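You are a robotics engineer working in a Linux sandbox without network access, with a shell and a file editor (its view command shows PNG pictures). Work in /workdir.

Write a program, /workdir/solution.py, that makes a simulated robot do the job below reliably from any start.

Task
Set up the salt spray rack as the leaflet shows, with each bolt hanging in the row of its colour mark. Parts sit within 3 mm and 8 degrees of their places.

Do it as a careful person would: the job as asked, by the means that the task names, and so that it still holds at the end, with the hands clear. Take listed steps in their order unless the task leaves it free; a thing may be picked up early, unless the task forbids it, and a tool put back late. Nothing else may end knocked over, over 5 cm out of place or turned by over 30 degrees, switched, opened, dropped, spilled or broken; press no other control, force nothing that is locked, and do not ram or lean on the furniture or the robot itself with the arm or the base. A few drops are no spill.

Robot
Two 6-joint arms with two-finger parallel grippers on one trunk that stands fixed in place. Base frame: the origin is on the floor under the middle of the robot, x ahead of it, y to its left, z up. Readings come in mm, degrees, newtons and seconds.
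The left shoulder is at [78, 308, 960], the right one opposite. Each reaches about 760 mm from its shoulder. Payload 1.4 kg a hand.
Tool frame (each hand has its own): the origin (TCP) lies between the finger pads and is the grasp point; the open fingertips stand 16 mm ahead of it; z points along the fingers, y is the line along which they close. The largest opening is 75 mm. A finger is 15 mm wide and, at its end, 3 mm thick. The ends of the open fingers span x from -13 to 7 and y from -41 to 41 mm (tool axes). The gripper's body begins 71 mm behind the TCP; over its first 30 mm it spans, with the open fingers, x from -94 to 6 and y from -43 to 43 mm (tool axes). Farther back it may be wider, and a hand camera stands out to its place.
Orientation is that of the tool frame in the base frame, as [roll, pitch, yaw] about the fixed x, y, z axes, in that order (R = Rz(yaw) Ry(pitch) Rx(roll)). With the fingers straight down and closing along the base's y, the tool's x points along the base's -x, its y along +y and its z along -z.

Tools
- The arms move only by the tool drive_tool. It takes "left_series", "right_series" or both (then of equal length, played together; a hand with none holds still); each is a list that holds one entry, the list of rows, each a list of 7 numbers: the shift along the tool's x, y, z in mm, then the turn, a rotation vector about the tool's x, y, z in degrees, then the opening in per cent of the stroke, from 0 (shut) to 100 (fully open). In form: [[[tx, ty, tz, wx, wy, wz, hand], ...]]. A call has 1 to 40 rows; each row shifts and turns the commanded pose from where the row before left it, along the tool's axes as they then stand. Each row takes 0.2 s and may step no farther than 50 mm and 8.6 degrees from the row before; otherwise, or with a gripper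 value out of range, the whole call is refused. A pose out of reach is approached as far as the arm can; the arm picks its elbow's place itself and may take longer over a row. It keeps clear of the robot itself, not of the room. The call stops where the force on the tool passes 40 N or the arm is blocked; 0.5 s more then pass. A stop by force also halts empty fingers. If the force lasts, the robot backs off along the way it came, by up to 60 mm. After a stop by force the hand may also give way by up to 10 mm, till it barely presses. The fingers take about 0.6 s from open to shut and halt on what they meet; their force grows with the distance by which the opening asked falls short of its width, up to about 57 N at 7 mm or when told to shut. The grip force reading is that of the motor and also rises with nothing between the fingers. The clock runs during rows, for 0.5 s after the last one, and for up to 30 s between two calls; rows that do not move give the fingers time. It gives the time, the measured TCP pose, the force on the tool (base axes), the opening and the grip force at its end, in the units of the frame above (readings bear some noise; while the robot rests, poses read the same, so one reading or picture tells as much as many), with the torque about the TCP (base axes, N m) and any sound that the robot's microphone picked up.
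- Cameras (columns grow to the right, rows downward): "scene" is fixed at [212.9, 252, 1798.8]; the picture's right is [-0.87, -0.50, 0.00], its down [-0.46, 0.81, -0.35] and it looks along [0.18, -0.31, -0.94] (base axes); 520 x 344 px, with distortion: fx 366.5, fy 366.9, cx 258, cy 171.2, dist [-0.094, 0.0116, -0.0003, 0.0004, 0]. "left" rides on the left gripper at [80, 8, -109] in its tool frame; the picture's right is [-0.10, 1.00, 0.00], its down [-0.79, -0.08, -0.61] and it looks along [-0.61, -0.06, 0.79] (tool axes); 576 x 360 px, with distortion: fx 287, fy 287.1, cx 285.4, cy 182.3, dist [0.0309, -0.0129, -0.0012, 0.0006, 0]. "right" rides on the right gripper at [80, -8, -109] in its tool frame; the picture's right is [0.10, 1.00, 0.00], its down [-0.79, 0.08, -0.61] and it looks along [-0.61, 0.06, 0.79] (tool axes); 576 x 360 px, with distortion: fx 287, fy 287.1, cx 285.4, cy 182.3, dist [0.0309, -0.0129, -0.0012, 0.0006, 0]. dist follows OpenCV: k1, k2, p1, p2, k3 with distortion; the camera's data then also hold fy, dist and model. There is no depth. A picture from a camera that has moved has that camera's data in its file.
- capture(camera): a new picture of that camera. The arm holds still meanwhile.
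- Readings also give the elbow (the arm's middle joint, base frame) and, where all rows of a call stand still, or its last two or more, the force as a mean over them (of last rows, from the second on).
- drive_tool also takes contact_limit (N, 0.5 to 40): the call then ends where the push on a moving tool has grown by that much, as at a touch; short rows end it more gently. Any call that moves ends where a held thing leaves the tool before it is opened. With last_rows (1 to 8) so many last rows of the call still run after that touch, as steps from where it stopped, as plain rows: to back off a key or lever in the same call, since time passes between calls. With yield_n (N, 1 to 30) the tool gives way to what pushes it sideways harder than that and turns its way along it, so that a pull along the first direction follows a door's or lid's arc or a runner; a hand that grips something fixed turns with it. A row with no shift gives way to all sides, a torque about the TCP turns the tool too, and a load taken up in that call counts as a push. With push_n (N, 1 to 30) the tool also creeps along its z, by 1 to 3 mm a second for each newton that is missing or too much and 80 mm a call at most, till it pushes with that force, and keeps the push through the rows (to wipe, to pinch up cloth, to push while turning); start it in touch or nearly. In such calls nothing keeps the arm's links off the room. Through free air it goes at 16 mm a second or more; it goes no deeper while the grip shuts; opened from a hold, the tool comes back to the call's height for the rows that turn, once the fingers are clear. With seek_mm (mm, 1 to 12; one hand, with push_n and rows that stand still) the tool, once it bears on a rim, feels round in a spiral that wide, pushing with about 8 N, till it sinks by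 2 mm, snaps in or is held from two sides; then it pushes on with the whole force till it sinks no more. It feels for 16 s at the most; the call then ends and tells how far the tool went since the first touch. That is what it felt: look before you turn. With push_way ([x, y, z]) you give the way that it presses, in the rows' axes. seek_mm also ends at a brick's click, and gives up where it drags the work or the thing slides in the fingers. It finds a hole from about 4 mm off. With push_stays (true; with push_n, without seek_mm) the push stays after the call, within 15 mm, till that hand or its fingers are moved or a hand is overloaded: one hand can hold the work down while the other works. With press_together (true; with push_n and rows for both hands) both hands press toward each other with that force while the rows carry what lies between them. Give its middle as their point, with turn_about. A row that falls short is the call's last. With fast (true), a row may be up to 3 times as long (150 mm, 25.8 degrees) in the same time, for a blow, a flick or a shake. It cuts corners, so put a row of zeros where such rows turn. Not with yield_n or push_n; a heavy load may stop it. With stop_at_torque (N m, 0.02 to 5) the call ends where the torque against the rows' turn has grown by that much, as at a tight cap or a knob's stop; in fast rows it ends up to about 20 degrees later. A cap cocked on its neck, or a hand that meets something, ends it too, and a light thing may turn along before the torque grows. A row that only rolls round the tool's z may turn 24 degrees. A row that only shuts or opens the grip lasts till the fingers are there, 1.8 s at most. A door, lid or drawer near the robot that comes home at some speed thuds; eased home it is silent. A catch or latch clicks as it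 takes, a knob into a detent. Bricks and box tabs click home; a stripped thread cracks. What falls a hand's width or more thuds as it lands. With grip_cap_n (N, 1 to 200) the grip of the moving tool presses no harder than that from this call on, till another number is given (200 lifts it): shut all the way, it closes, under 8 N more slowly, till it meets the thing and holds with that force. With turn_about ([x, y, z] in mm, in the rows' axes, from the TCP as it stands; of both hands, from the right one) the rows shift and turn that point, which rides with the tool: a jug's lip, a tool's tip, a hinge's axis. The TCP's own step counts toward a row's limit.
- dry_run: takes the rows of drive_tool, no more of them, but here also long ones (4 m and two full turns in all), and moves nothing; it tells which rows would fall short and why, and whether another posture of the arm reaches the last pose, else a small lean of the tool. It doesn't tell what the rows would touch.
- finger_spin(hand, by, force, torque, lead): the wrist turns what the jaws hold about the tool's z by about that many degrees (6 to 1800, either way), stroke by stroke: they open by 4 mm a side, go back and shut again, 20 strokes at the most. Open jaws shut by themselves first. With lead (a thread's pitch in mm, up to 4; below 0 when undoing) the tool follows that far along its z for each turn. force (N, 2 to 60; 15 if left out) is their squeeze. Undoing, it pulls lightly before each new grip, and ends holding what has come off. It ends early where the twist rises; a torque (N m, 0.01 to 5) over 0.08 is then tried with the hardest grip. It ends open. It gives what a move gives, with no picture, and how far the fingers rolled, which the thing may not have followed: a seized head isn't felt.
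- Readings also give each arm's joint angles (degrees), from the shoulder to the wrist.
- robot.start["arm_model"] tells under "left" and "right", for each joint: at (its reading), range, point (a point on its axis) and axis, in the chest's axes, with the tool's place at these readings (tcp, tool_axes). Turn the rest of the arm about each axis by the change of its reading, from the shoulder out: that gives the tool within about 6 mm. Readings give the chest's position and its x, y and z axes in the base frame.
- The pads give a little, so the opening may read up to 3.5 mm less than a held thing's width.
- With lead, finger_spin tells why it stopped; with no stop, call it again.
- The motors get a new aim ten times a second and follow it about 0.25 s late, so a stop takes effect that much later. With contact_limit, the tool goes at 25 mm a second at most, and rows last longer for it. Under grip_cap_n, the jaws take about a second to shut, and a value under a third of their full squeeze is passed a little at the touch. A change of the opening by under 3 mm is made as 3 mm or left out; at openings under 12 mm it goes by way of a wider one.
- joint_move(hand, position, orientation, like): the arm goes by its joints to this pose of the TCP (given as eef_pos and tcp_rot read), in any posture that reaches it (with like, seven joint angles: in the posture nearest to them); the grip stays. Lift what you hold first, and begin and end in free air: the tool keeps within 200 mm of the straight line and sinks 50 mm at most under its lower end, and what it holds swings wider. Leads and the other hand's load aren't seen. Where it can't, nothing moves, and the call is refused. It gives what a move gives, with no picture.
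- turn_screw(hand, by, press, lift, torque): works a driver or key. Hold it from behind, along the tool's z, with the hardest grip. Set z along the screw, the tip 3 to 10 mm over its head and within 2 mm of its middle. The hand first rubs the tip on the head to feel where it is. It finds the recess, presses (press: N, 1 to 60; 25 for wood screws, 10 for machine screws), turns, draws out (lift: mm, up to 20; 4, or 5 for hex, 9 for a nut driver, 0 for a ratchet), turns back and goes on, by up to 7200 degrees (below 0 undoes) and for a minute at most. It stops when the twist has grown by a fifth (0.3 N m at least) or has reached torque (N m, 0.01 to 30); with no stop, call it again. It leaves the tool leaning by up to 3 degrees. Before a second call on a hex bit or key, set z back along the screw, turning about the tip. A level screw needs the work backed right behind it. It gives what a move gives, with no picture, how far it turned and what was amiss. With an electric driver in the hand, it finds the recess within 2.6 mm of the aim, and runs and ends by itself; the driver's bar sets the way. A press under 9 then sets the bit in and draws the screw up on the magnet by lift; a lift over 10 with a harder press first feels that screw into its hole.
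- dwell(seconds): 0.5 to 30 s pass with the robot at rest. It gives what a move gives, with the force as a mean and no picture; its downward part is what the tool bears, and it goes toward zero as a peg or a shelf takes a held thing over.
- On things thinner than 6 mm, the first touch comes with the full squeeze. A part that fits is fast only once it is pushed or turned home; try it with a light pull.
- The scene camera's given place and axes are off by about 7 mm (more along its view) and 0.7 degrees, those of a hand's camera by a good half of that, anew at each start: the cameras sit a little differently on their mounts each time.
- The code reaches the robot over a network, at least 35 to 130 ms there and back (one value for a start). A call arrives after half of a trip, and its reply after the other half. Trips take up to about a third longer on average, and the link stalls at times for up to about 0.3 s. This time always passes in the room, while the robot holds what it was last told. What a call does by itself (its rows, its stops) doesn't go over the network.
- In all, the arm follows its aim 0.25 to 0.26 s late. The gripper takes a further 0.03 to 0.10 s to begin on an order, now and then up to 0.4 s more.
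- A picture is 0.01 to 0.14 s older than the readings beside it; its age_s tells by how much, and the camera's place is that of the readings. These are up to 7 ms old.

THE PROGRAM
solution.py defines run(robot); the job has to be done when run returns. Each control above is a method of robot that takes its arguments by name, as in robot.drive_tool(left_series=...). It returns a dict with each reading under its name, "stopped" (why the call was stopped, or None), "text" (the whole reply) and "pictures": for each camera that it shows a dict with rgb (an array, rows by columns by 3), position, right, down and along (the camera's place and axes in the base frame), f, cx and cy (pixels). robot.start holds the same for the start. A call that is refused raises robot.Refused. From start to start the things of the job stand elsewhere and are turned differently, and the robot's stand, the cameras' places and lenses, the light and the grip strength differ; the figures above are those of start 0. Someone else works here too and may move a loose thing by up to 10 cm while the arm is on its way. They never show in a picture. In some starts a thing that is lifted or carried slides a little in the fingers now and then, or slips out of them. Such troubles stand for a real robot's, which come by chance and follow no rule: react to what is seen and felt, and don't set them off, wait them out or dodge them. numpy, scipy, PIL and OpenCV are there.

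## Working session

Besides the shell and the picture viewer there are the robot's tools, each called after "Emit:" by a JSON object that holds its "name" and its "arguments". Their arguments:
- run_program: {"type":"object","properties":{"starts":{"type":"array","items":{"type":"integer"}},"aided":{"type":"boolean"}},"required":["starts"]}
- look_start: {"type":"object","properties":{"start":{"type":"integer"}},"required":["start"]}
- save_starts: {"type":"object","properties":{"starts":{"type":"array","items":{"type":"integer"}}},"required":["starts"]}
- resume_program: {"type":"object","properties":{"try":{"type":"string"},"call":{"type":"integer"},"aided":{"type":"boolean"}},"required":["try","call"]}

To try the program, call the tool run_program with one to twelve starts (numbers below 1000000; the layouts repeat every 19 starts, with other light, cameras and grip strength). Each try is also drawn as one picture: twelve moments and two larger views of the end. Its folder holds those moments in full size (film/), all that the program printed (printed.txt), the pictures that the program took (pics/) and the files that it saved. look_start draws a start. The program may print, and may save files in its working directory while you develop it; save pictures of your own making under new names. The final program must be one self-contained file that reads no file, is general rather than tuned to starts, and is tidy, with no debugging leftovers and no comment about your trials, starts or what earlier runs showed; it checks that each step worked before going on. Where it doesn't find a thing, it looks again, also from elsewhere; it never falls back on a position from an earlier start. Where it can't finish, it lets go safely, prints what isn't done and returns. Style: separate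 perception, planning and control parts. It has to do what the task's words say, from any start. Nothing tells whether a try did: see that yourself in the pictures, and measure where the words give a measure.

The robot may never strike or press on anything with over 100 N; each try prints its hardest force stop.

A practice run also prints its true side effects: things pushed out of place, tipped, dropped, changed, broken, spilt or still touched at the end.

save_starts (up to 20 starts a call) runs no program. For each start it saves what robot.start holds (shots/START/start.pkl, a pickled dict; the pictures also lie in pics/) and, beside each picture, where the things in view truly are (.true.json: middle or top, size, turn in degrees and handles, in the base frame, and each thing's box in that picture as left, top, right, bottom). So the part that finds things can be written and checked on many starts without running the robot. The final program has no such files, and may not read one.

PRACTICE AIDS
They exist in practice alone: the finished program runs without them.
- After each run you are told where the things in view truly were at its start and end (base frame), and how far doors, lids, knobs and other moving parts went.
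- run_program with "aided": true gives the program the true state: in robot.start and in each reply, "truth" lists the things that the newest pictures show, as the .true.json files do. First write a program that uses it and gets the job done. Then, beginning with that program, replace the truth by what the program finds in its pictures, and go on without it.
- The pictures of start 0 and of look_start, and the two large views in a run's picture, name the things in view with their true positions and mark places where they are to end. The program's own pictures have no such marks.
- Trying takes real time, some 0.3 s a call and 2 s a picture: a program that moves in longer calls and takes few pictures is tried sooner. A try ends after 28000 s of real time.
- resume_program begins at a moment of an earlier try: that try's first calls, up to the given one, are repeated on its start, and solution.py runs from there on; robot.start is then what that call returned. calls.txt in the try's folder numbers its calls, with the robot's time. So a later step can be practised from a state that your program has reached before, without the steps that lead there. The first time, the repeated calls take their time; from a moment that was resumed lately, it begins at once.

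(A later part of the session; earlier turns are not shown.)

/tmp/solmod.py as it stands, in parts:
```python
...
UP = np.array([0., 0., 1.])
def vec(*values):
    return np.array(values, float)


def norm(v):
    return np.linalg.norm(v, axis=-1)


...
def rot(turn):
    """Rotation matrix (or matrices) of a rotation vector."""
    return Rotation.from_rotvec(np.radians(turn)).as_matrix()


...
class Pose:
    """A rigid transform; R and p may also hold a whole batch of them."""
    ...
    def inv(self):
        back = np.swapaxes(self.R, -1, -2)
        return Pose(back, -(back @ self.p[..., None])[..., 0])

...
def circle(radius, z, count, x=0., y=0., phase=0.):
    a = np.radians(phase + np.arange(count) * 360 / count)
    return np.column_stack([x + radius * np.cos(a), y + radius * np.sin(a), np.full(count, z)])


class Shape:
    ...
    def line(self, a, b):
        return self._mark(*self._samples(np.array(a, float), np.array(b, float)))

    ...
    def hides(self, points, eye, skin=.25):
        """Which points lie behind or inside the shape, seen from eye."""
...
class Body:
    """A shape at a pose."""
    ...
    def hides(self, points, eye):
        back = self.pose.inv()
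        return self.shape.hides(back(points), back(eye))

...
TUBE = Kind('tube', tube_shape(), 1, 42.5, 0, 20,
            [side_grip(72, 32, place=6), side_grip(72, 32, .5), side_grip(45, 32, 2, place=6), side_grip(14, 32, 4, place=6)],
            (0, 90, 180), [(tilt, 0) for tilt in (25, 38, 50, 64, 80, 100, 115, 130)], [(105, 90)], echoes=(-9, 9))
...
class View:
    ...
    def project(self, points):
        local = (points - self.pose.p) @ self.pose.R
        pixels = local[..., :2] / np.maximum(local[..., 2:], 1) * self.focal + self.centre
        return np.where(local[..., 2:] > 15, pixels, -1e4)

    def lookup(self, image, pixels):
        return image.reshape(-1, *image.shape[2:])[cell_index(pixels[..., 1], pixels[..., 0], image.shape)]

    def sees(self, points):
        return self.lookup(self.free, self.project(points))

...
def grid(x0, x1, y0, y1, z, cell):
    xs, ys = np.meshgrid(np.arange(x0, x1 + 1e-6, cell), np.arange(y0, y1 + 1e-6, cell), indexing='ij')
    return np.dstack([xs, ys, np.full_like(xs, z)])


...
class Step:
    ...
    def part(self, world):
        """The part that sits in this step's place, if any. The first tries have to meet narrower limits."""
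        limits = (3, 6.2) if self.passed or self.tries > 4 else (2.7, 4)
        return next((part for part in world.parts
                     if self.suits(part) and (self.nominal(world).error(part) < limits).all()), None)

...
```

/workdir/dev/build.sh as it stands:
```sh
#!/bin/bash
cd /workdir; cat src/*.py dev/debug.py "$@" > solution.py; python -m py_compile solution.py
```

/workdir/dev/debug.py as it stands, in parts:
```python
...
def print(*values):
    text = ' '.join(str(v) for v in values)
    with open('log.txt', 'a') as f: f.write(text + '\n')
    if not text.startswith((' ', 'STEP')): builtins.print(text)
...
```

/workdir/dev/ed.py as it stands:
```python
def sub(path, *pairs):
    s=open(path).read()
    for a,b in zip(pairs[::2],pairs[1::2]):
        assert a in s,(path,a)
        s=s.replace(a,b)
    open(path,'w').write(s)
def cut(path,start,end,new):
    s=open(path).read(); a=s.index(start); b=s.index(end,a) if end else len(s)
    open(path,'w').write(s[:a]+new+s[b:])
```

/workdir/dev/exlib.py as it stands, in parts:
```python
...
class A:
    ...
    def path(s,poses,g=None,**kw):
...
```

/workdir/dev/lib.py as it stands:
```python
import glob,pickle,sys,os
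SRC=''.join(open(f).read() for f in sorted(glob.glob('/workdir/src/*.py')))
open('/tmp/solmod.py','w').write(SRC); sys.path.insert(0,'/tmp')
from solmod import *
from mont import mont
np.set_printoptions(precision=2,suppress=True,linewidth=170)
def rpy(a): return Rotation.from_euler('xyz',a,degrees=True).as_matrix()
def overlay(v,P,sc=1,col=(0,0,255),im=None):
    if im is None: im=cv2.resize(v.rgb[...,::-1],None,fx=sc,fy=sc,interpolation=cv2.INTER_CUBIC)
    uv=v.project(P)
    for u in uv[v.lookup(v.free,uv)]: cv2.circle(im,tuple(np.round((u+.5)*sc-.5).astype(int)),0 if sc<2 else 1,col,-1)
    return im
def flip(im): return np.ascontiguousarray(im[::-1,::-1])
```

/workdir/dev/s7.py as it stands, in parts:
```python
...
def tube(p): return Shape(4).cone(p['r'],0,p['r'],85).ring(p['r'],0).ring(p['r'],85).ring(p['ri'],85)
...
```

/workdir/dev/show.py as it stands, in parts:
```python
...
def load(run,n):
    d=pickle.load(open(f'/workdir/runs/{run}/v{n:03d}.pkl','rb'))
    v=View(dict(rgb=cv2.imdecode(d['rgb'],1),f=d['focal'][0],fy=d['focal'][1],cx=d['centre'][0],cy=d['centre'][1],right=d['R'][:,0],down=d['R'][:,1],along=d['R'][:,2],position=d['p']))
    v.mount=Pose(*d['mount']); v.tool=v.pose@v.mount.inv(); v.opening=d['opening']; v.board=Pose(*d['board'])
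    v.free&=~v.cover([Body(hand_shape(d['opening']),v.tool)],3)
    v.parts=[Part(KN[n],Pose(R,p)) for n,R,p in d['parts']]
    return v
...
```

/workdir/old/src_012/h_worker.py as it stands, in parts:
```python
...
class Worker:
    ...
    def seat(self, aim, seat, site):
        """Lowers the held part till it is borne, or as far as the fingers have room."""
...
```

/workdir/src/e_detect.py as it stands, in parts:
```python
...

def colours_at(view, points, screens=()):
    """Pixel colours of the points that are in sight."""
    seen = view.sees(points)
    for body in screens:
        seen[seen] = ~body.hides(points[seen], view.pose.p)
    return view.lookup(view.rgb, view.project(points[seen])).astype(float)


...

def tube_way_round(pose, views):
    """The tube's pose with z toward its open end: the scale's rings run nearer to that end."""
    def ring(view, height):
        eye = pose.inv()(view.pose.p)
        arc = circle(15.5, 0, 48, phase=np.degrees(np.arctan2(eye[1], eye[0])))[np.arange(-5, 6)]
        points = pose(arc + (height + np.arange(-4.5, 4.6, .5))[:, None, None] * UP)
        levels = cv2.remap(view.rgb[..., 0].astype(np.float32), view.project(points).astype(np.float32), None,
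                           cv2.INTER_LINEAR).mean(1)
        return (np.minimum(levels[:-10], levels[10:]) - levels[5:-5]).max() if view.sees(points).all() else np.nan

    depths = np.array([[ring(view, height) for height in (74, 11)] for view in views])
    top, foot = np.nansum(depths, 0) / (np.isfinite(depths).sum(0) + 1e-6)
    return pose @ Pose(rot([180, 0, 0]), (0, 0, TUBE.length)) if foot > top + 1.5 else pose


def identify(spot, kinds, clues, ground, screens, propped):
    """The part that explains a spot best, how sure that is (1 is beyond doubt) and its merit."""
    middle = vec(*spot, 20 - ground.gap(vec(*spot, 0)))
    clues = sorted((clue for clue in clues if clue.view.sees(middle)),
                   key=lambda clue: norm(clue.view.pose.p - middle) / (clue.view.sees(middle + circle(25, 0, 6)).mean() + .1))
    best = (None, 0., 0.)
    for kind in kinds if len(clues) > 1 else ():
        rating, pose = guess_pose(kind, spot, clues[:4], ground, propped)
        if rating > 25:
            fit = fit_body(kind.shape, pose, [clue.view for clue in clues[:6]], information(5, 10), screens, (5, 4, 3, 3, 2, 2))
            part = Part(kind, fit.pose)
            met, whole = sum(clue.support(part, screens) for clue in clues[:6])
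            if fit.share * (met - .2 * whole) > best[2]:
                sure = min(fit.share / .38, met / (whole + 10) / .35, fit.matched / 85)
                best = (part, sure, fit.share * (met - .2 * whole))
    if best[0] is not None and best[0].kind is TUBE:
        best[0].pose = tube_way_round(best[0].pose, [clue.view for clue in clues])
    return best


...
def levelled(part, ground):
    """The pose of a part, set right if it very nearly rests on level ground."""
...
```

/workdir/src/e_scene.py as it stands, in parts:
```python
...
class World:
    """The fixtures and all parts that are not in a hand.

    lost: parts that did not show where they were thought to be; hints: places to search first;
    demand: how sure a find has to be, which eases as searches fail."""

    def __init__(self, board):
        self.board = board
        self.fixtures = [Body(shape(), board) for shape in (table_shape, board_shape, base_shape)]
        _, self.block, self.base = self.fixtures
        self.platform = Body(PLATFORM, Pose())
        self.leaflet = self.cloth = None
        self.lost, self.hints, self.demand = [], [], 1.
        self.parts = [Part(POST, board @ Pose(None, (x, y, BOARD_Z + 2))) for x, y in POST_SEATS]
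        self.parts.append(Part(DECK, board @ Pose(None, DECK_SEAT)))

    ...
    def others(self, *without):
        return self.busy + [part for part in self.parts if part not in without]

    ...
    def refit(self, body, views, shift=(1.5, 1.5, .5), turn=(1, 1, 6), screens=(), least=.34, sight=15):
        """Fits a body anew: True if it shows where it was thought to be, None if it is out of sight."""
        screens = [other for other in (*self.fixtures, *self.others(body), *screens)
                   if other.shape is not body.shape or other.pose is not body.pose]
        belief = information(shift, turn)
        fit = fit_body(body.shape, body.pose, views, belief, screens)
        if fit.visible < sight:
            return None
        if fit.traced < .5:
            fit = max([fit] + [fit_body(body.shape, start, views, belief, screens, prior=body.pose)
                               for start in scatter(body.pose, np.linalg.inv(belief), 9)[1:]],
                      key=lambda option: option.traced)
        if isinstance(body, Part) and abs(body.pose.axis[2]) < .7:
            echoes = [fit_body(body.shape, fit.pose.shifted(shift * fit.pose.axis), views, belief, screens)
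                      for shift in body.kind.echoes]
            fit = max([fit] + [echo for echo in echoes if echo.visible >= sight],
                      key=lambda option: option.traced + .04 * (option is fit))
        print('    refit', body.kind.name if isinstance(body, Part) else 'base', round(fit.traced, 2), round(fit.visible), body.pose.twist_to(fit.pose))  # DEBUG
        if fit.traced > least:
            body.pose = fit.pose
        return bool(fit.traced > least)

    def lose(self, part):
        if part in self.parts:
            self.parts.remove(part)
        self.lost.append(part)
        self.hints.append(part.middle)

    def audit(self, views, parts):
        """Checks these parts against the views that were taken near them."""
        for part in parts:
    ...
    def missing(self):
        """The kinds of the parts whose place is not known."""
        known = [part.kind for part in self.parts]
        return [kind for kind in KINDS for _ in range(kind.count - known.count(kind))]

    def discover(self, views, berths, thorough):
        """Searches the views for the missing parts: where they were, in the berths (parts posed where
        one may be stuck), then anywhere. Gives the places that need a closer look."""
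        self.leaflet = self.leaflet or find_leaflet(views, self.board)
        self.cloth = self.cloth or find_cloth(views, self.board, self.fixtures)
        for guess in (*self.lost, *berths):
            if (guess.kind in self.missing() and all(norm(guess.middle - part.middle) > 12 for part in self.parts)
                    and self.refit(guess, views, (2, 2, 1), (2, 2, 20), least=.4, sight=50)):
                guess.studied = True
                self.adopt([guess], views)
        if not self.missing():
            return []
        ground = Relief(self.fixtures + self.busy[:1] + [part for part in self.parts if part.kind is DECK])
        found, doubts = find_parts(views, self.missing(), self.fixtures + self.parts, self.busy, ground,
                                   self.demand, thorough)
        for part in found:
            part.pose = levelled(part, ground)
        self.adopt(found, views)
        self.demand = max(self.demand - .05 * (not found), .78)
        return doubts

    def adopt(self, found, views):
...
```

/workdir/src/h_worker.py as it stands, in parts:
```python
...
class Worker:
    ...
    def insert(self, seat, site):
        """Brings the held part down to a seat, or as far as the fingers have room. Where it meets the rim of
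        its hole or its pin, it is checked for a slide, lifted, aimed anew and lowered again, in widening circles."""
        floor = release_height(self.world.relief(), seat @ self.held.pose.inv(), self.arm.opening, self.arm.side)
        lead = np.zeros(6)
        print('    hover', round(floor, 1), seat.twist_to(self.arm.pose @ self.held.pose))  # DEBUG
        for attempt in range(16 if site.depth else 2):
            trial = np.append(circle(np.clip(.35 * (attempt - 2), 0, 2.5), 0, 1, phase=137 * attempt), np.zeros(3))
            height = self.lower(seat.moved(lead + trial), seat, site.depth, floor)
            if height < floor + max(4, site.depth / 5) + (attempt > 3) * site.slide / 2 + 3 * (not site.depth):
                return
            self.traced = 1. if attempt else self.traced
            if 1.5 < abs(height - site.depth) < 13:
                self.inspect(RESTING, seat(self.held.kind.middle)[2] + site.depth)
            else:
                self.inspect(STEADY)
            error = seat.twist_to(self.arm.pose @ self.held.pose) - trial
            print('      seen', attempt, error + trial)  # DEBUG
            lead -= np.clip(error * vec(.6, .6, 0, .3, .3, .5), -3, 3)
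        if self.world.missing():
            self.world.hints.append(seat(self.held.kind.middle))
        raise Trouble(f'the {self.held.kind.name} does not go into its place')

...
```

View /workdir/v/a.png

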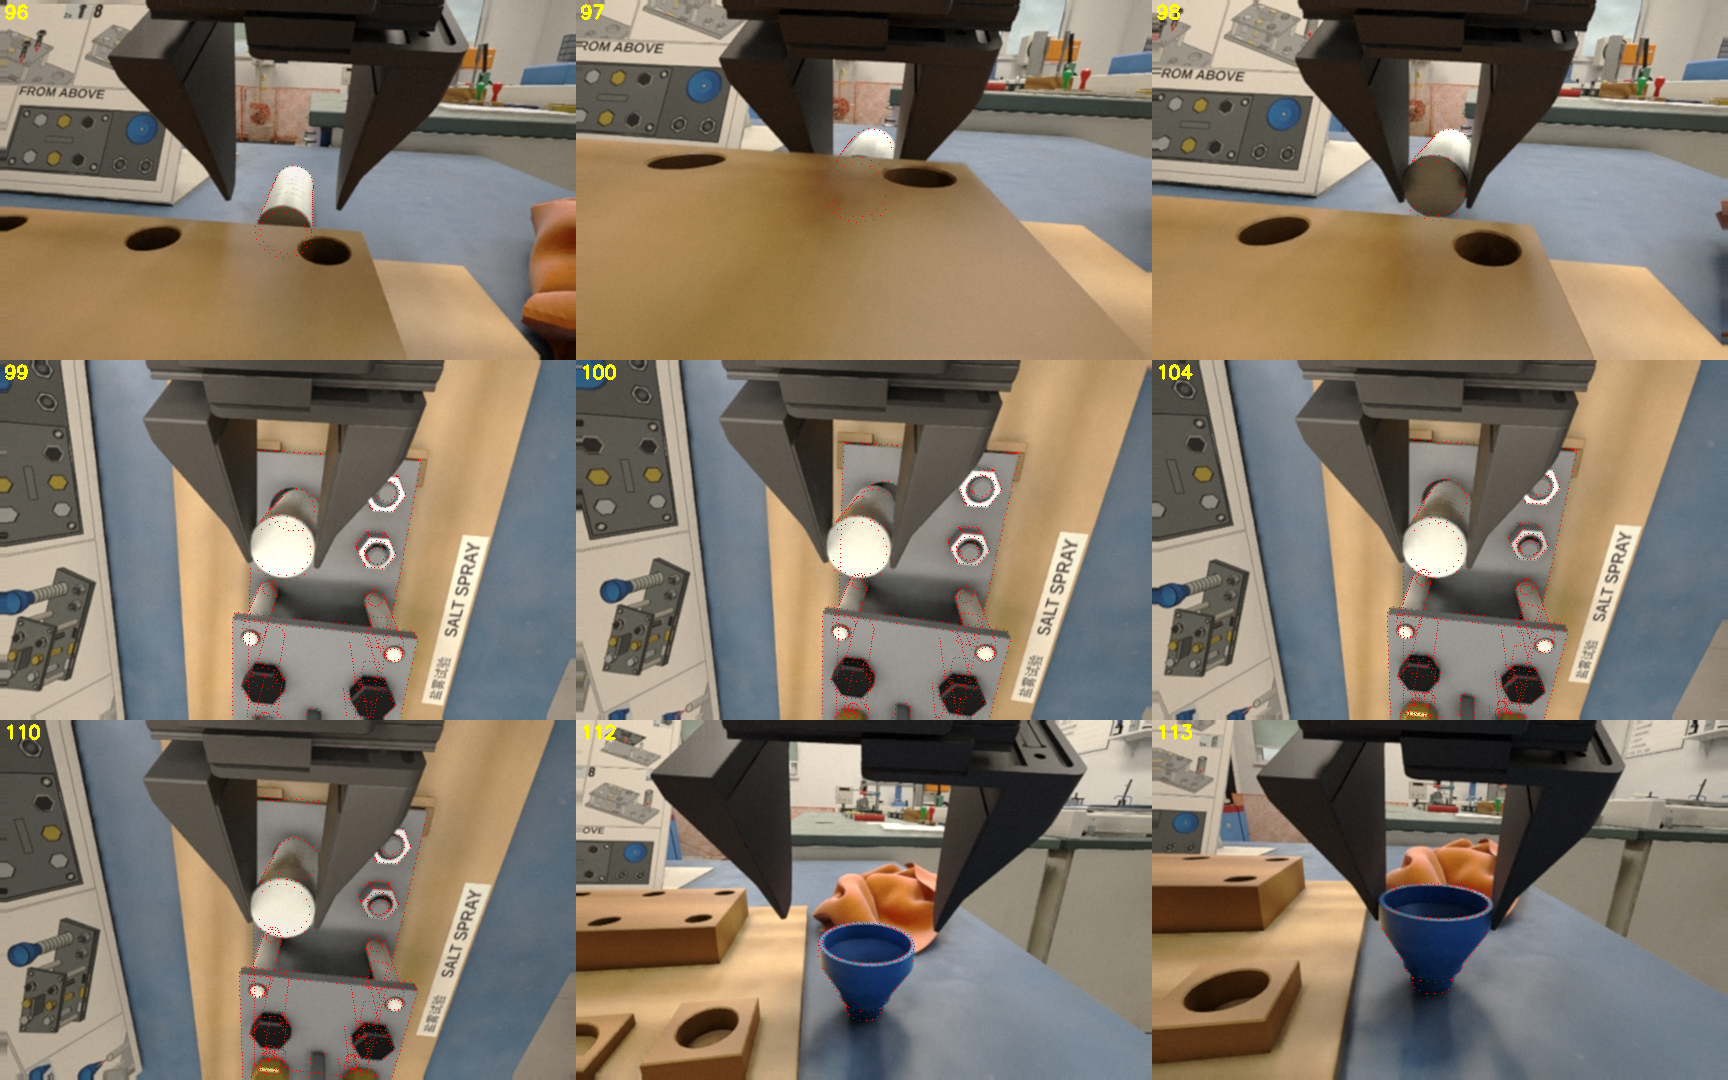

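```bash
cd /workdir/dev; cat > z2.py <<'EOF'
from show import *
import glob,os
FLIP=Pose(rot([180,0,0]),(0,0,TUBE.length))
def levels(v,pts): return cv2.remap(v.rgb[...,0].astype(np.float32),v.project(pts).astype(np.float32),None,cv2.INTER_LINEAR)
def insight(v,pts,scr):
    pts=pts.reshape(-1,3); ok=v.sees(pts)
    for b in scr: ok[ok]=~b.hides(pts[ok],v.pose.p)
    return ok
def ring(v,pose,h,scr):
    eye=pose.inv()(v.pose.p)
    arc=circle(16.1,0,48,phase=np.degrees(np.arctan2(eye[1],eye[0])))[np.arange(-4,5)]
    pts=pose(arc+(h+np.arange(-4.5,4.6,.5))[:,None,None]*UP)
    if np.hypot(*eye[:2])<25 or not insight(v,pts[::6],scr).all(): return np.nan
    l=levels(v,pts).mean(1)
    return ((l[:-10]+l[10:])/2-l[5:-5]).max(),(np.minimum(l[:-10],l[10:])-l[5:-5]).max()
def mouth(v,pose,scr):
    eye=pose.inv()(v.pose.p)-TUBE.length*UP
    c=eye[2]/norm(eye); sc=v.focal[0]/norm(eye)
    if c<.15: return c,sc,np.nan,np.nan
    pts=pose(np.array([circle(r,TUBE.length,16) for r in (14.6,11.5,8,4)]))
    ok=insight(v,pts,scr).reshape(4,16).all(0)
    if ok.sum()<8: return c,sc,np.nan,np.nan
    l=np.log(levels(v,pts)+10)[:,ok]
    return c,sc,np.median(l[0]-l[1]),np.ptp(np.percentile(l[1:],[8,92]))
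if __name__=='__main__':
  rows=[]
  for d in sorted(glob.glob('/workdir/runs/0[12][02569]_*'))[::1]:
    run=os.path.basename(d)
    if not os.path.exists(d+'/log.txt') or run<'015' or run=='020_start130': continue
    ns=sorted(int(f[-7:-4]) for f in glob.glob(d+'/v*.pkl'))
    first=None; seen=0
    for n in ns:
        dd=pickle.load(open(f'{d}/v{n:03d}.pkl','rb'))
        ps=[Pose(R,p) for k,R,p in dd['parts'] if k=='tube']
        if ps: first=ps[0]; break
    if first is None: continue
    n0=n
    for n in ns[:140]:
        try: v=load(run,n)
        except Exception: continue
        ps=[p for p in v.parts if p.kind is TUBE]
        if not ps and n>=n0: continue
        pose=ps[0].pose if ps else first
        if run=='022_start130': pose=pose@FLIP
        dist=norm(pose(TUBE.middle)-v.pose.p)
        if dist>480 or not v.sees(pose(TUBE.middle)): continue
        scr=[Body(s(),v.board) for s in (board_shape,base_shape)]+[q for q in v.parts if q.kind is not TUBE]
        r=[ring(v,pose,h,scr) for h in (10.3,28.9,37.9,46.9,55.9,74.5)]
        r=np.array([x if isinstance(x,tuple) else (np.nan,np.nan) for x in r])
        rows.append((run,n,n<n0,dist,r,mouth(v,pose,scr),mouth(v,pose@FLIP,scr)))
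  pickle.dump(rows,open('/tmp/z2.pkl','wb')); print(len(rows))
EOF
time python3 z2.py; cat > z3.py <<'EOF'
import pickle,numpy as np,matplotlib; matplotlib.use('Agg'); import matplotlib.pyplot as plt,warnings; warnings.simplefilter('ignore')
R=pickle.load(open('/tmp/z2.pkl','rb'))
f,ax=plt.subplots(2,2,figsize=(16,11))
for k in (0,1):
    mid=np.array([np.nanmedian(r[4][1:5,k]) for r in R]); ax[0,k].plot(mid,[r[4][5,k] for r in R],'g.',mid,[r[4][0,k] for r in R],'r.'); ax[0,k].set_xlim(-5,50); ax[0,k].set_ylim(-15,60); ax[0,k].grid()
    for j,c in ((5,'g.'),(6,'r.')):
        m=np.array([r[j] for r in R]); ax[1,k].plot(m[:,0]*m[:,1],m[:,2+k],c); ax[1,k].grid()
plt.tight_layout(); plt.savefig('/workdir/v/a.png')
EOF
python3 z3.py
```

```text
1243
real	3m12.600s
user	3m2.020s
sys	0m19.167s
Traceback (most recent call last):
  File "/workdir/dev/z3.py", line 1, in <module>
    import pickle,numpy as np,matplotlib; matplotlib.use('Agg'); import matplotlib.pyplot as plt,warnings; warnings.simplefilter('ignore')
    ^^^^^^^^^^^^^^^^^^^^^^^^^^^^^^^^^^^^
ModuleNotFoundError: No module named 'matplotlib'
```

View /workdir/v/a.png

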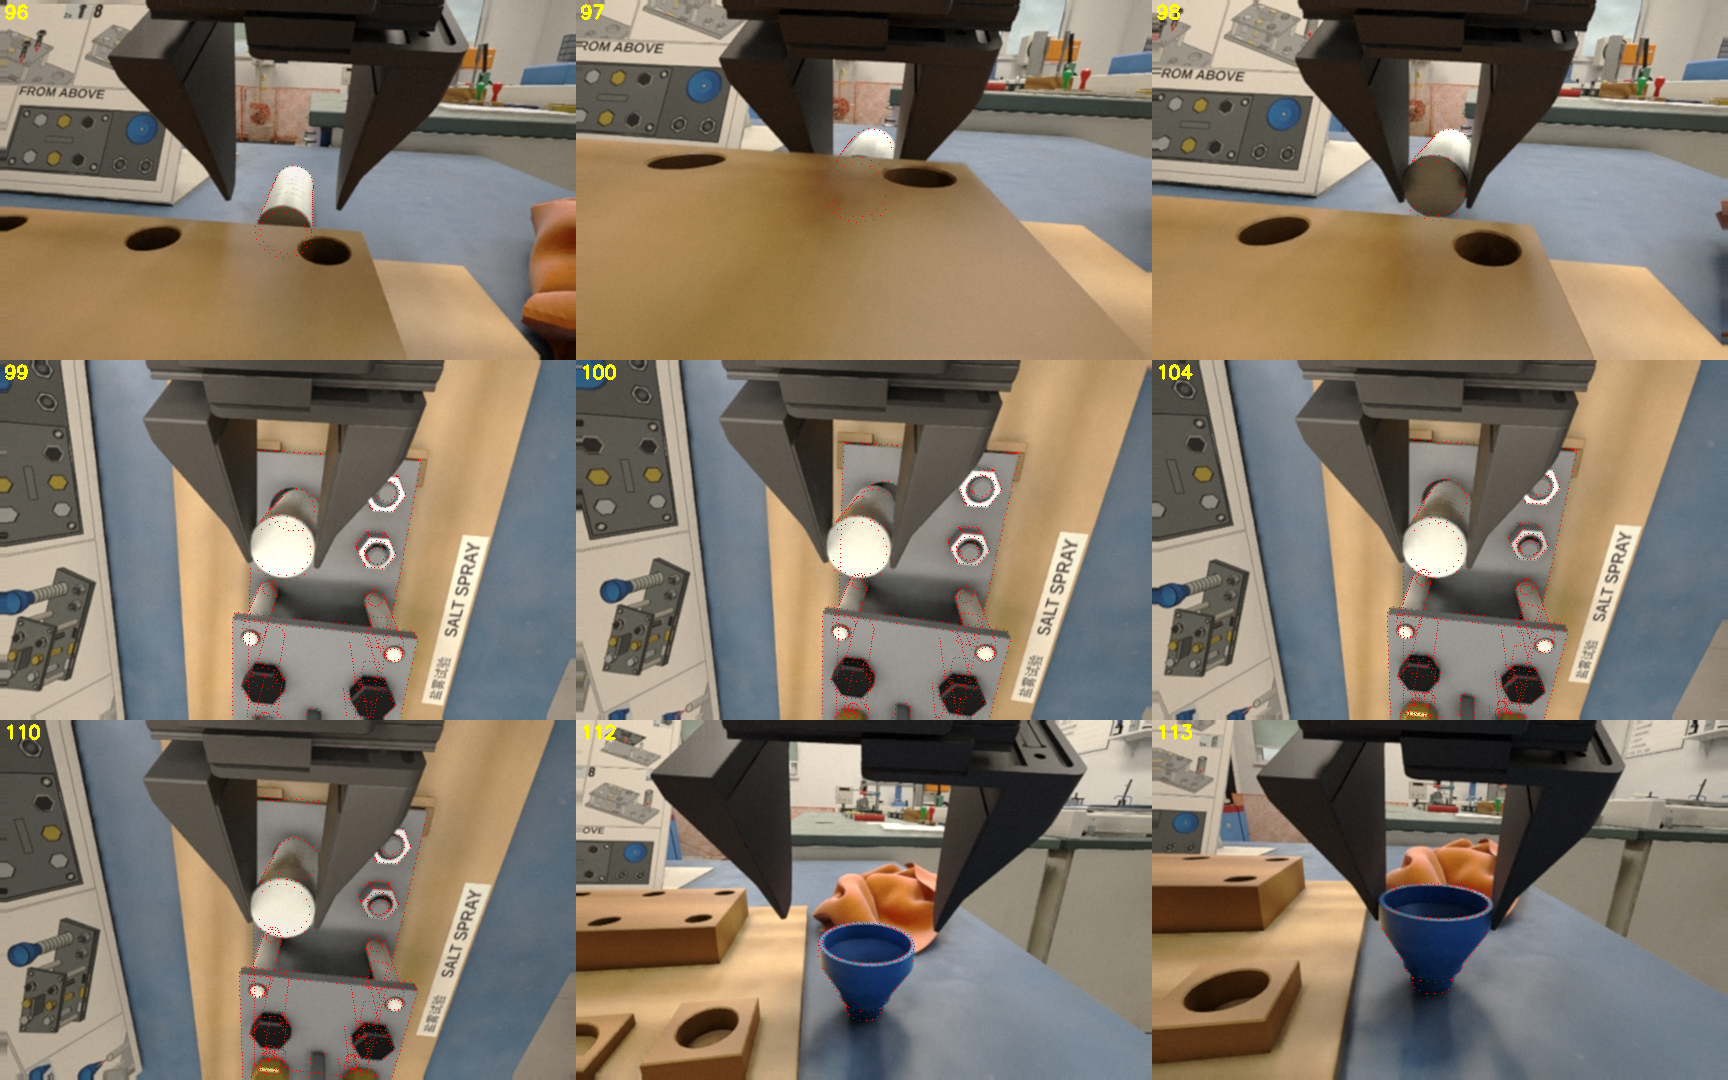

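```bash
cd /workdir/dev; cat > plot.py <<'EOF'
import cv2,numpy as np
def scatter_plot(sets,xl,yl,title,W=640,H=440):
    im=np.full((H,W,3),255,np.uint8)
    X=lambda x:int((x-xl[0])/(xl[1]-xl[0])*(W-50)+45); Y=lambda y:int(H-25-(y-yl[0])/(yl[1]-yl[0])*(H-35))
    for x in np.linspace(*xl,6): cv2.line(im,(X(x),0),(X(x),H-22),(225,)*3); cv2.putText(im,f'{x:g}',(X(x)-12,H-6),0,.4,(0,0,0))
    for y in np.linspace(*yl,6): cv2.line(im,(42,Y(y)),(W,Y(y)),(225,)*3); cv2.putText(im,f'{y:.2g}',(2,Y(y)+4),0,.4,(0,0,0))
    for xs,ys,c in sets:
        for x,y in zip(xs,ys):
            if np.isfinite(x) and np.isfinite(y): cv2.circle(im,(X(np.clip(x,*xl)),Y(np.clip(y,*yl))),2,c,-1)
    cv2.putText(im,title,(60,20),0,.55,(0,0,0)); return im
EOF
cat > z3.py <<'EOF'
import pickle,warnings; from plot import *; warnings.simplefilter('ignore')
R=pickle.load(open('/tmp/z2.pkl','rb')); G,Rd=(0,160,0),(0,0,255); a=[];b=[]
for k in (0,1):
    mid=np.array([np.nanmedian(r[4][1:5,k]) for r in R])
    a.append(scatter_plot([(mid,[r[4][5,k] for r in R],G),(mid,[r[4][0,k] for r in R],Rd)],(0,50),(-10,40),'ring depth vs mid '+('mean','min')[k]))
    m=[np.array([r[j] for r in R]) for j in (5,6)]
    b.append(scatter_plot([(m[0][:,0]*m[0][:,1],m[0][:,2+k],G),(m[1][:,0]*m[1][:,1],m[1][:,2+k],Rd)],(0,2.5),(-.25,1.),('rim-inside','spread')[k]+' vs px/mm'))
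cv2.imwrite('/workdir/v/a.png',np.vstack([np.hstack(a),np.hstack(b)]))
EOF
python3 z3.py
```

```text
(no output)
```

View /workdir/v/a.png

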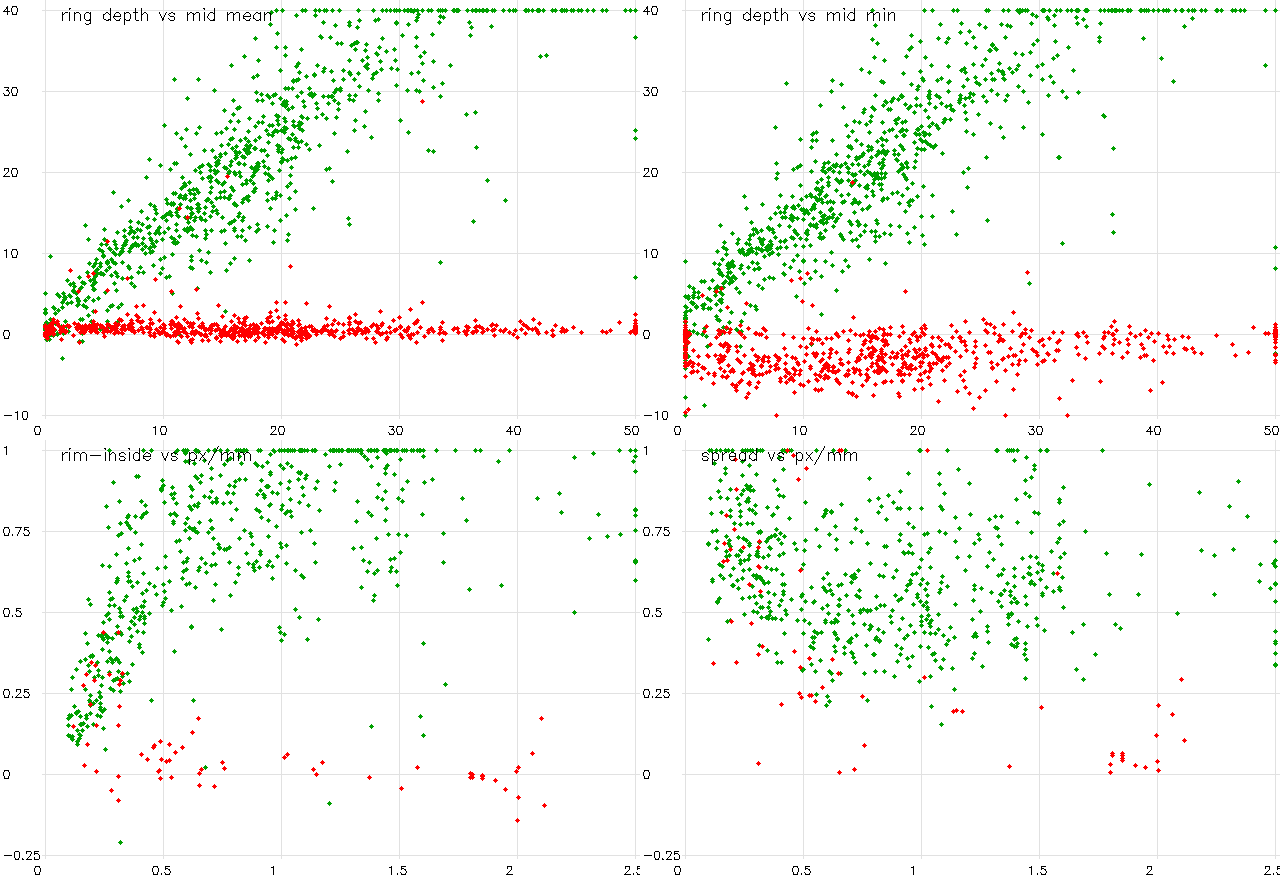

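```bash
cd /workdir/dev; cat > z4.py <<'EOF'
import pickle,warnings,collections,numpy as np; warnings.simplefilter('ignore')
R=pickle.load(open('/tmp/z2.pkl','rb'))
def vote(r):
    d=r[4][:,0]; mid=np.nanmedian(d[1:5]); t=0;m=0
    for s,e,mo in ((1,d[5],r[5]),(-1,d[0],r[6])):
        t+=s*np.nan_to_num(np.clip((e-.4*mid-.5)/4,-1,1)*min(mid/5,1)*(mid>0))
        if mo[0]*mo[1]>.45: m+=s*np.nan_to_num(np.clip((mo[2]-.22)/.15,-1,1))
    return t,m
V=np.array([vote(r) for r in R]); T=V.sum(1)
print(np.histogram(T,[-4,-1,-.6,-.2,.2,.6,1,2,4]))
for r,v in zip(R,V):
    if min(v)<-.3: print(r[0],r[1],r[2],round(r[3]),v.round(1),r[4][:,0].round(),np.round(r[5],2),np.round(r[6],2))
first=collections.defaultdict(float)
for r,t in zip(R,T):
    if r[2]: first[r[0]]+=t
print({k:round(v,1) for k,v in first.items()})
print([(r[1],round(r[3]),v.round(1).tolist()) for r,v in zip(R,V) if r[0]=='022_start130'][:30])
EOF
python3 z4.py
```

```text
(array([  0,   8,   5, 175,  35,  46, 432, 542]), array([-4. , -1. , -0.6, -0.2,  0.2,  0.6,  1. ,  2. ,  4. ]))
015_start112 89 False 478 [-1.  0.] [nan nan 15. 17.  2.  3.] [0.19 0.61  nan  nan] [-0.35  0.58   nan   nan]
015_start113 5 True 210 [ 0. -1.] [nan nan nan nan nan  1.] [ 0.74  1.63 -0.09  0.9 ] [-0.88  1.17   nan   nan]
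015_start113 129 False 236 [-0.4  0. ] [nan  2.  3.  4.  3. -1.] [0.9  1.45  nan  nan] [-0.95  1.04   nan   nan]
019_start121 9 True 406 [-0.9  0. ] [ 7.  7.  6.  7. nan nan] [0.37 0.74  nan  nan] [-0.54  0.67   nan   nan]
019_start121 97 False 428 [-0.7  0. ] [7. 5. 3. 4. 4. 2.] [0.44 0.7  0.32 0.67] [-0.59  0.64   nan   nan]
019_start122 103 False 160 [ 0.  -0.5] [ 0. -1. -0.  1.  2.  1.] [0.63 2.2  0.15 1.03] [-0.85  1.47   nan   nan]
019_start128 71 False 348 [-1.  0.] [19. 15. 16. 15. 29. nan] [-0.3  0.8  nan  nan] [0.07 0.84  nan  nan]
019_start129 129 False 165 [ 0.  -0.7] [0. 0. 0. 0. 1. 1.] [0.73 2.18 0.12 0.88] [-0.9   1.42   nan   nan]
020_start114 112 False 183 [ 0.8 -1. ] [0. 3. 8. 5. 7. 3.] [0.39 1.76 0.02 1.28] [-0.7   1.36   nan   nan]
020_start121 11 True 409 [-0.5  0. ] [ 5.  3.  2.  3.  4. nan] [0.38 0.73  nan  nan] [-0.54  0.67   nan   nan]
020_start121 96 False 429 [-0.4  0. ] [8. 2. 4. 4. 6. 4.] [0.44 0.7  0.29 0.68] [-0.58  0.63   nan   nan]
022_start121 11 True 409 [-0.7  0. ] [ 5.  6.  3.  5.  9. nan] [0.38 0.73  nan  nan] [-0.54  0.67   nan   nan]
022_start130 12 True 435 [-0.9  0. ] [11. 11.  4.  6.  5.  3.] [-0.59  0.63   nan   nan] [ 0.45  0.69 -0.01  0.37]
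{'015_start100': np.float64(8.2), '015_start103': np.float64(12.6), '015_start104': np.float64(7.0), '015_start110': np.float64(9.8), '015_start112': np.float64(2.0), '015_start113': np.float64(8.0), '015_start96': np.float64(11.3), '015_start97': np.float64(17.8), '016_start102': np.float64(8.7), '016_start106': np.float64(13.4), '016_start109': np.float64(5.0), '016_start110': np.float64(8.0), '016_start111': np.float64(5.6), '016_start113': np.float64(9.8), '016_start97': np.float64(9.3), '016_start99': np.float64(11.0), '019_start114': np.float64(7.0), '019_start117': np.float64(13.8), '019_start121': np.float64(3.9), '019_start122': np.float64(6.7), '019_start124': np.float64(14.6), '019_start128': np.float64(5.4), '019_start129': np.float64(7.2), '019_start130': np.float64(4.9), '020_start114': np.float64(5.0), '020_start118': np.float64(10.7), '020_start121': np.float64(4.4), '020_start125': np.float64(10.8), '020_start126': np.float64(9.1), '020_start131': np.float64(4.6), '020_start132': np.float64(7.6), '022_start121': np.float64(3.4), '022_start130': np.float64(0.3), '022_start133': np.float64(6.0), '022_start134': np.float64(15.5), '022_start135': np.float64(7.5), '022_start136': np.float64(13.0), '022_start137': np.float64(10.1), '022_start138': np.float64(12.2)}
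[(8, 409, [0.2, 1.0]), (12, 435, [-0.9, 0.0]), (13, 397, [0.4, 0.9]), (14, 369, [0.0, 0.6]), (15, 398, [-0.0, 0.0]), (16, 327, [0.1, 0.3]), (17, 365, [0.8, 0.9]), (22, 411, [0.9, 1.0]), (36, 446, [0.7, 0.0]), (37, 472, [1.0, 0.0]), (63, 211, [0.0, 0.0]), (68, 265, [-0.0, 0.0]), (69, 268, [-0.0, 0.0]), (70, 234, [-0.1, 0.0]), (71, 241, [0.1, 0.0]), (84, 264, [-0.0, 0.0]), (85, 228, [-0.0, 0.0]), (86, 247, [0.3, 1.0]), (90, 439, [-0.0, 0.0]), (91, 413, [-0.0, 0.0]), (92, 420, [-0.0, 0.0]), (96, 204, [-0.1, 0.0]), (97, 173, [0.0, 0.0]), (98, 174, [-0.0, 1.0]), (99, 174, [-0.0, 1.0]), (100, 174, [-0.0, 1.0]), (101, 175, [-0.0, 1.0]), (102, 177, [-0.0, 1.0]), (103, 179, [-0.0, 1.0]), (104, 179, [-0.1, 1.0])]
```

```bash
cd /workdir/dev; python3 - <<'EOF'
from ed import *
cut('../src/e_detect.py','def tube_way_round','def identify','''def looks_open(view, pose, screens):
    """How much a view speaks for (above 0) or against the tube's open end being the one that the pose's z points to.
    The rings of its scale run nearer to that end, and the rim there is brighter than the inside."""
    def levels(points):
        points = pose(points)
        red = cv2.remap(view.rgb[..., 0].astype(np.float32), view.project(points).astype(np.float32), None, cv2.INTER_LINEAR)
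        return np.where(in_sight(view, points.reshape(-1, 3), screens).reshape(red.shape), red, np.nan)

    eye, vote = pose.inv()(view.pose.p), 0.
    arc = circle(16.1, 0, 48, phase=np.degrees(np.arctan2(eye[1], eye[0])))[np.arange(-4, 5)]
    profile = levels(arc + np.arange(33.5, 79.1, .5)[:, None, None] * UP).mean(1)
    dips = (profile[:-10] + profile[10:]) / 2 - profile[5:-5]
    rings = vec(*(dips[first:first + 10].max() for first in range(0, len(dips), 18)))
    if norm(eye[:2]) > 25 and np.isfinite(rings[-1]) and np.isfinite(rings[:-1]).any():
        usual = np.nanmedian(rings[:-1])
        vote += np.clip((rings[-1] - .4 * usual - .5) / 4, -1, 1) * np.clip(usual / 5, 0, 1)
    rim, inside = np.log(levels(np.array([circle(radius, TUBE.length, 16) for radius in (14.6, 11.5)])) + 10)
    eye = eye - TUBE.length * UP
    if view.focal[0] * eye[2] / (eye @ eye) > .45 and np.isfinite(rim - inside).sum() > 7:
        vote += np.clip((np.nanpercentile(rim - inside, 60) - .25) / .15, -1, 1)
    return vote


''')
sub('../src/e_detect.py',
'''def colours_at(view, points, screens=()):
    """Pixel colours of the points that are in sight."""
    seen = view.sees(points)
    for body in screens:
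        seen[seen] = ~body.hides(points[seen], view.pose.p)
    return view.lookup(view.rgb, view.project(points[seen])).astype(float)
''','''def in_sight(view, points, screens):
    """Which points are in the picture and not hidden."""
    seen = view.sees(points)
    for body in screens:
        seen[seen] = ~body.hides(points[seen], view.pose.p)
    return seen


def colours_at(view, points, screens):
    """Pixel colours of the points that are in sight."""
    return view.lookup(view.rgb, view.project(points[in_sight(view, points, screens)])).astype(float)
''',
'''    if best[0] is not None and best[0].kind is TUBE:
        best[0].pose = tube_way_round(best[0].pose, [clue.view for clue in clues])
''','')
sub('../src/e_scene.py',
'''    demand: how sure a find has to be, which eases as searches fail."""''','''    demand: how sure a find has to be, which eases as searches fail; openness: how sure the tube's open end is known."""''',
'''        self.lost, self.hints, self.demand = [], [], 1.
''','''        self.lost, self.hints, self.demand, self.openness = [], [], 1., 0.
''',
'''        if fit.traced > least:
            body.pose = fit.pose
        return bool(fit.traced > least)
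''','''        if fit.traced <= least:
            return False
        body.pose = fit.pose
        if isinstance(body, Part) and body.kind is TUBE:
            self.turn_right_way(body, views)
        return True

    def turn_right_way(self, tube, views):
        """Adds what the views tell of the tube's ends, and turns its pose end over end if that speaks against it."""
        screens, reverse = self.fixtures + self.others(tube), tube.pose @ Pose(rot([180, 0, 0]), TUBE.length * UP)
        self.openness += sum(looks_open(view, tube.pose, screens) - looks_open(view, reverse, screens) for view in views)
        print('    openness', round(self.openness, 1))  # DEBUG
        if self.openness < 0:
            tube.pose = reverse
        self.openness = min(abs(self.openness), 2.5)
''',
'''            part.pose = levelled(part, ground)
''','''            part.pose = levelled(part, ground)
            if part.kind is TUBE:
                self.openness = 0.
                self.turn_right_way(part, views)
''')
sub('../src/h_worker.py','''        if self.world.missing():
            self.world.hints.append(seat(self.held.kind.middle))
''','''        self.world.hints.append(seat(self.held.kind.middle))
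''')
EOF
cat > z5.py <<'EOF'
from show import *
FLIP=Pose(rot([180,0,0]),(0,0,TUBE.length))
R=pickle.load(open('/tmp/z2.pkl','rb')); firsts={}; out=[]
for run,n,early,dist,*_ in R[::-1]:
    if not (early or dist<215): continue
    v=load(run,n); ps=[p for p in v.parts if p.kind is TUBE]
    if early:
        if run not in firsts:
            for m in range(n,200):
                q=[Pose(Rr,p) for k,Rr,p in pickle.load(open(f'/workdir/runs/{run}/v{m:03d}.pkl','rb'))['parts'] if k=='tube']
                if q: firsts[run]=q[0]; break
        pose=firsts[run]
    else: pose=ps[0].pose
    if run=='022_start130': pose=pose@FLIP
    scr=[Body(s(),v.board) for s in (table_shape,board_shape,base_shape)]+[q for q in v.parts if q.kind is not TUBE]
    t=looks_open(v,pose,scr)-looks_open(v,pose@FLIP,scr); out.append((run,n,early,t))
    if t<-.3: print(run,n,early,round(dist),round(t,1))
print(np.histogram([o[3] for o in out if not o[2]],[-4,-1,-.6,-.2,.2,.6,1,2,4]))
print(sorted((round(float(sum(o[3] for o in out if o[2] and o[0]==r)),1),r) for r in firsts)[:8])
EOF
time python3 z5.py
```

```text
022_start130 12 True 435 -0.9
022_start121 11 True 409 -0.7
020_start121 11 True 409 -0.5
020_start114 112 False 183 -0.5
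019_start130 135 False 168 -0.9
019_start129 129 False 165 -0.8
019_start121 9 True 406 -0.9
015_start113 5 True 210 -0.9
(array([  0,   2,   1,  23,   3,  20,  75, 287]), array([-4. , -1. , -0.6, -0.2,  0.2,  0.6,  1. ,  2. ,  4. ]))
[(0.4, '022_start130'), (2.0, '015_start112'), (3.2, '022_start121'), (3.8, '019_start121'), (4.4, '020_start121'), (4.4, '020_start131'), (4.9, '019_start130'), (5.0, '016_start109')]
real	0m41.970s
user	0m40.167s
sys	0m3.014s
```

```bash
cd /workdir/dev; python3 - <<'EOF'
from ed import *
sub('../src/e_scene.py',
'''                self.openness = 0.
                self.turn_right_way(part, views)
''','''                self.turn_right_way(part, views)
''',
'''        self.hints.append(part.middle)
''','''        self.hints.append(part.middle)
        if part.kind is TUBE:
            self.openness = 0.
''')
EOF
cd ..; for r in 121 133 136; do echo == $r; grep -nE "audit lost|STEP.*try [2-9]|SLID|^[a-zA-Z].*:" runs/022_start$r/log.txt | cut -c1-150 | head -40; done; bash dev/build.sh
```

```text
== 121
101:STEP a nut (-35.0, -74.0, 768.0) try 2
137:STEP a nut (-35.0, -74.0, 768.0) try 3
375:STEP a zinc bolt (-34, 92.0, 781.7) try 2
403:STEP a zinc bolt (-34, 92.0, 781.7) try 3
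411:    inspect SLID 0.32 0.55 71 71 3.7 [ 0.38  0.07 -0.05 -0.24 -0.16  0.86] [  1.34  -0.05  -3.22 -10.55  -0.31   1.8 ]
416:    inspect SLID 0.4 0.47 71 72 2.1 [ 0.04  0.01  0.02 -0.02 -0.02 -0.04] [-0.01  0.06 -2.38 -0.2  -4.24  0.21]
424:STEP a zinc bolt (-34, 92.0, 781.7) try 4
435:    inspect SLID 0.33 0.63 77 79 4.2 [-0.15  0.26  0.04 -0.09 -0.17  0.15] [-1.42  4.68 -0.41 -4.21 -1.91  2.13]
436:a zinc bolt: a move was stopped: stopped in row 4 (right hand): the held thing left the tool; the commanded pose is now the measured one
437:STEP a zinc bolt (-34, 92.0, 781.7) try 5
447:STEP a zinc bolt (-34, 92.0, 781.7) try 6
499:a yellow bolt: the bolt is not where it was
500:STEP a yellow bolt (-34, 47.0, 781.7) try 2
515:STEP a yellow bolt (-34, 47.0, 781.7) try 3
526:    inspect SLID 0.33 0.65 46 46 2.6 [ 0.07 -0.02  0.02  0.02  0.05  0.01] [-1.69  0.26  5.42 -0.17  0.13 -0.3 ]
552:    inspect SLID 0.57 0.65 59 59 1.7 [ 0.02 -0.02 -0.    0.02  0.02 -0.  ] [-0.96  0.06  1.24 -0.13 -2.17  0.06]
577:    inspect SLID 0.47 0.68 58 61 4.9 [ 0.03  0.06 -0.02 -0.03  0.04  0.01] [ 5.65 -0.31  0.85  0.36  6.42  0.22]
677:    inspect SLID 0.51 0.65 60 52 1.6 [-0.05  0.02 -0.03 -0.   -0.02 -0.  ] [-3.19  0.59  2.48 -0.38 -1.86 -0.15]
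686:a black bolt: the bolt does not go into its place
687:STEP a black bolt (-34, 2.0, 781.7) try 2
701:STEP a black bolt (-34, 2.0, 781.7) try 3
736:the collector tube: a move was stopped: stopped in row 5 (right hand): the held thing left the tool; the commanded pose is now the measured one
737:STEP the collector tube (28.0, -98.0, 757.0) try 2
756:STEP the collector tube (28.0, -98.0, 757.0) try 3
== 133
89:    inspect SLID 0.46 0.71 50 47 1.7 [-0.03 -0.   -0.02  0.01  0.01 -0.  ] [-0.49  0.23 -0.74  0.02  0.5   0.55]
113:    inspect SLID 0.59 0.7 62 63 3.0 [ 0.05  0.14 -0.08 -0.13  0.11  0.09] [-2.29  0.27  0.07 -0.13 -2.23  0.32]
387:STEP the collector tube (28.0, -98.0, 757.0) try 2
400:    inspect SLID 0.63 0.62 57 75 2.6 [-0.08 -0.09 -0.04  0.03 -0.   -0.05] [-2.22  0.25  1.12 -0.1  -2.34  0.35]
416:the funnel: the funnel is not where it was
417:STEP the funnel (28.0, -98.0, 830.5) try 2
439:STEP the funnel (28.0, -98.0, 830.5) try 3
== 136
100:STEP a nut (-35.0, -74.0, 768.0) try 2
135:STEP a nut (-35.0, -74.0, 768.0) try 3
151:    inspect SLID 0.38 0.58 51 52 3.7 [-0.03  0.46 -0.02  0.03 -0.06  0.11] [-0.45 -0.18  3.43 -0.2  -0.04  1.54]
153:    inspect SLID 0.64 0.85 52 52 2.3 [-0.1   0.   -0.05 -0.    0.02  0.01] [-3.94  0.19  2.3  -0.54 -7.23  1.1 ]
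164:a nut: the hand does not fit where the nut is to go
165:STEP a nut (-35.0, -74.0, 768.0) try 4
195:    inspect SLID 0.32 0.7 32 33 3.3 [-0.63 -0.13  0.2   0.01  0.05  0.31] [-0.15 -0.18 -1.28 -7.64  2.06  2.98]
200:    inspect SLID 0.47 0.62 60 63 1.8 [ 0.08 -0.07  0.07 -0.02 -0.04 -0.  ] [-4.82  0.35  6.62 -0.14 -3.41 -0.03]
211:a nut: the hand does not fit where the nut is to go
212:STEP a nut (-35.0, -119.0, 768.0) try 2
232:STEP a nut (-35.0, -119.0, 768.0) try 3
269:    inspect SLID 0.52 0.6 63 64 1.7 [-0.03  0.12 -0.01 -0.08 -0.01  0.05] [-0.48  0.2  -1.07 -0.16 -0.4   0.35]
392:STEP a zinc bolt (34, 92.0, 781.7) try 2
400:    inspect SLID 0.47 0.79 25 16 4.6 [-1.18 -0.34 -0.57  0.29 -0.35 -0.32] [-0.54 -0.61  8.98  0.1   4.38 -0.03]
403:    inspect SLID 0.53 0.79 30 29 4.4 [ 0.33  0.36  0.2  -0.21  0.34 -0.2 ] [-9.02 -1.16  2.59  0.55 -6.08  0.23]
414:a zinc bolt: the hand does not fit where the bolt is to go
415:STEP a zinc bolt (34, 92.0, 781.7) try 3
538:STEP a yellow bolt (-34, 47.0, 781.7) try 2
564:a yellow bolt: the hand does not fit where the bolt is to go
565:STEP a yellow bolt (-34, 47.0, 781.7) try 3
```

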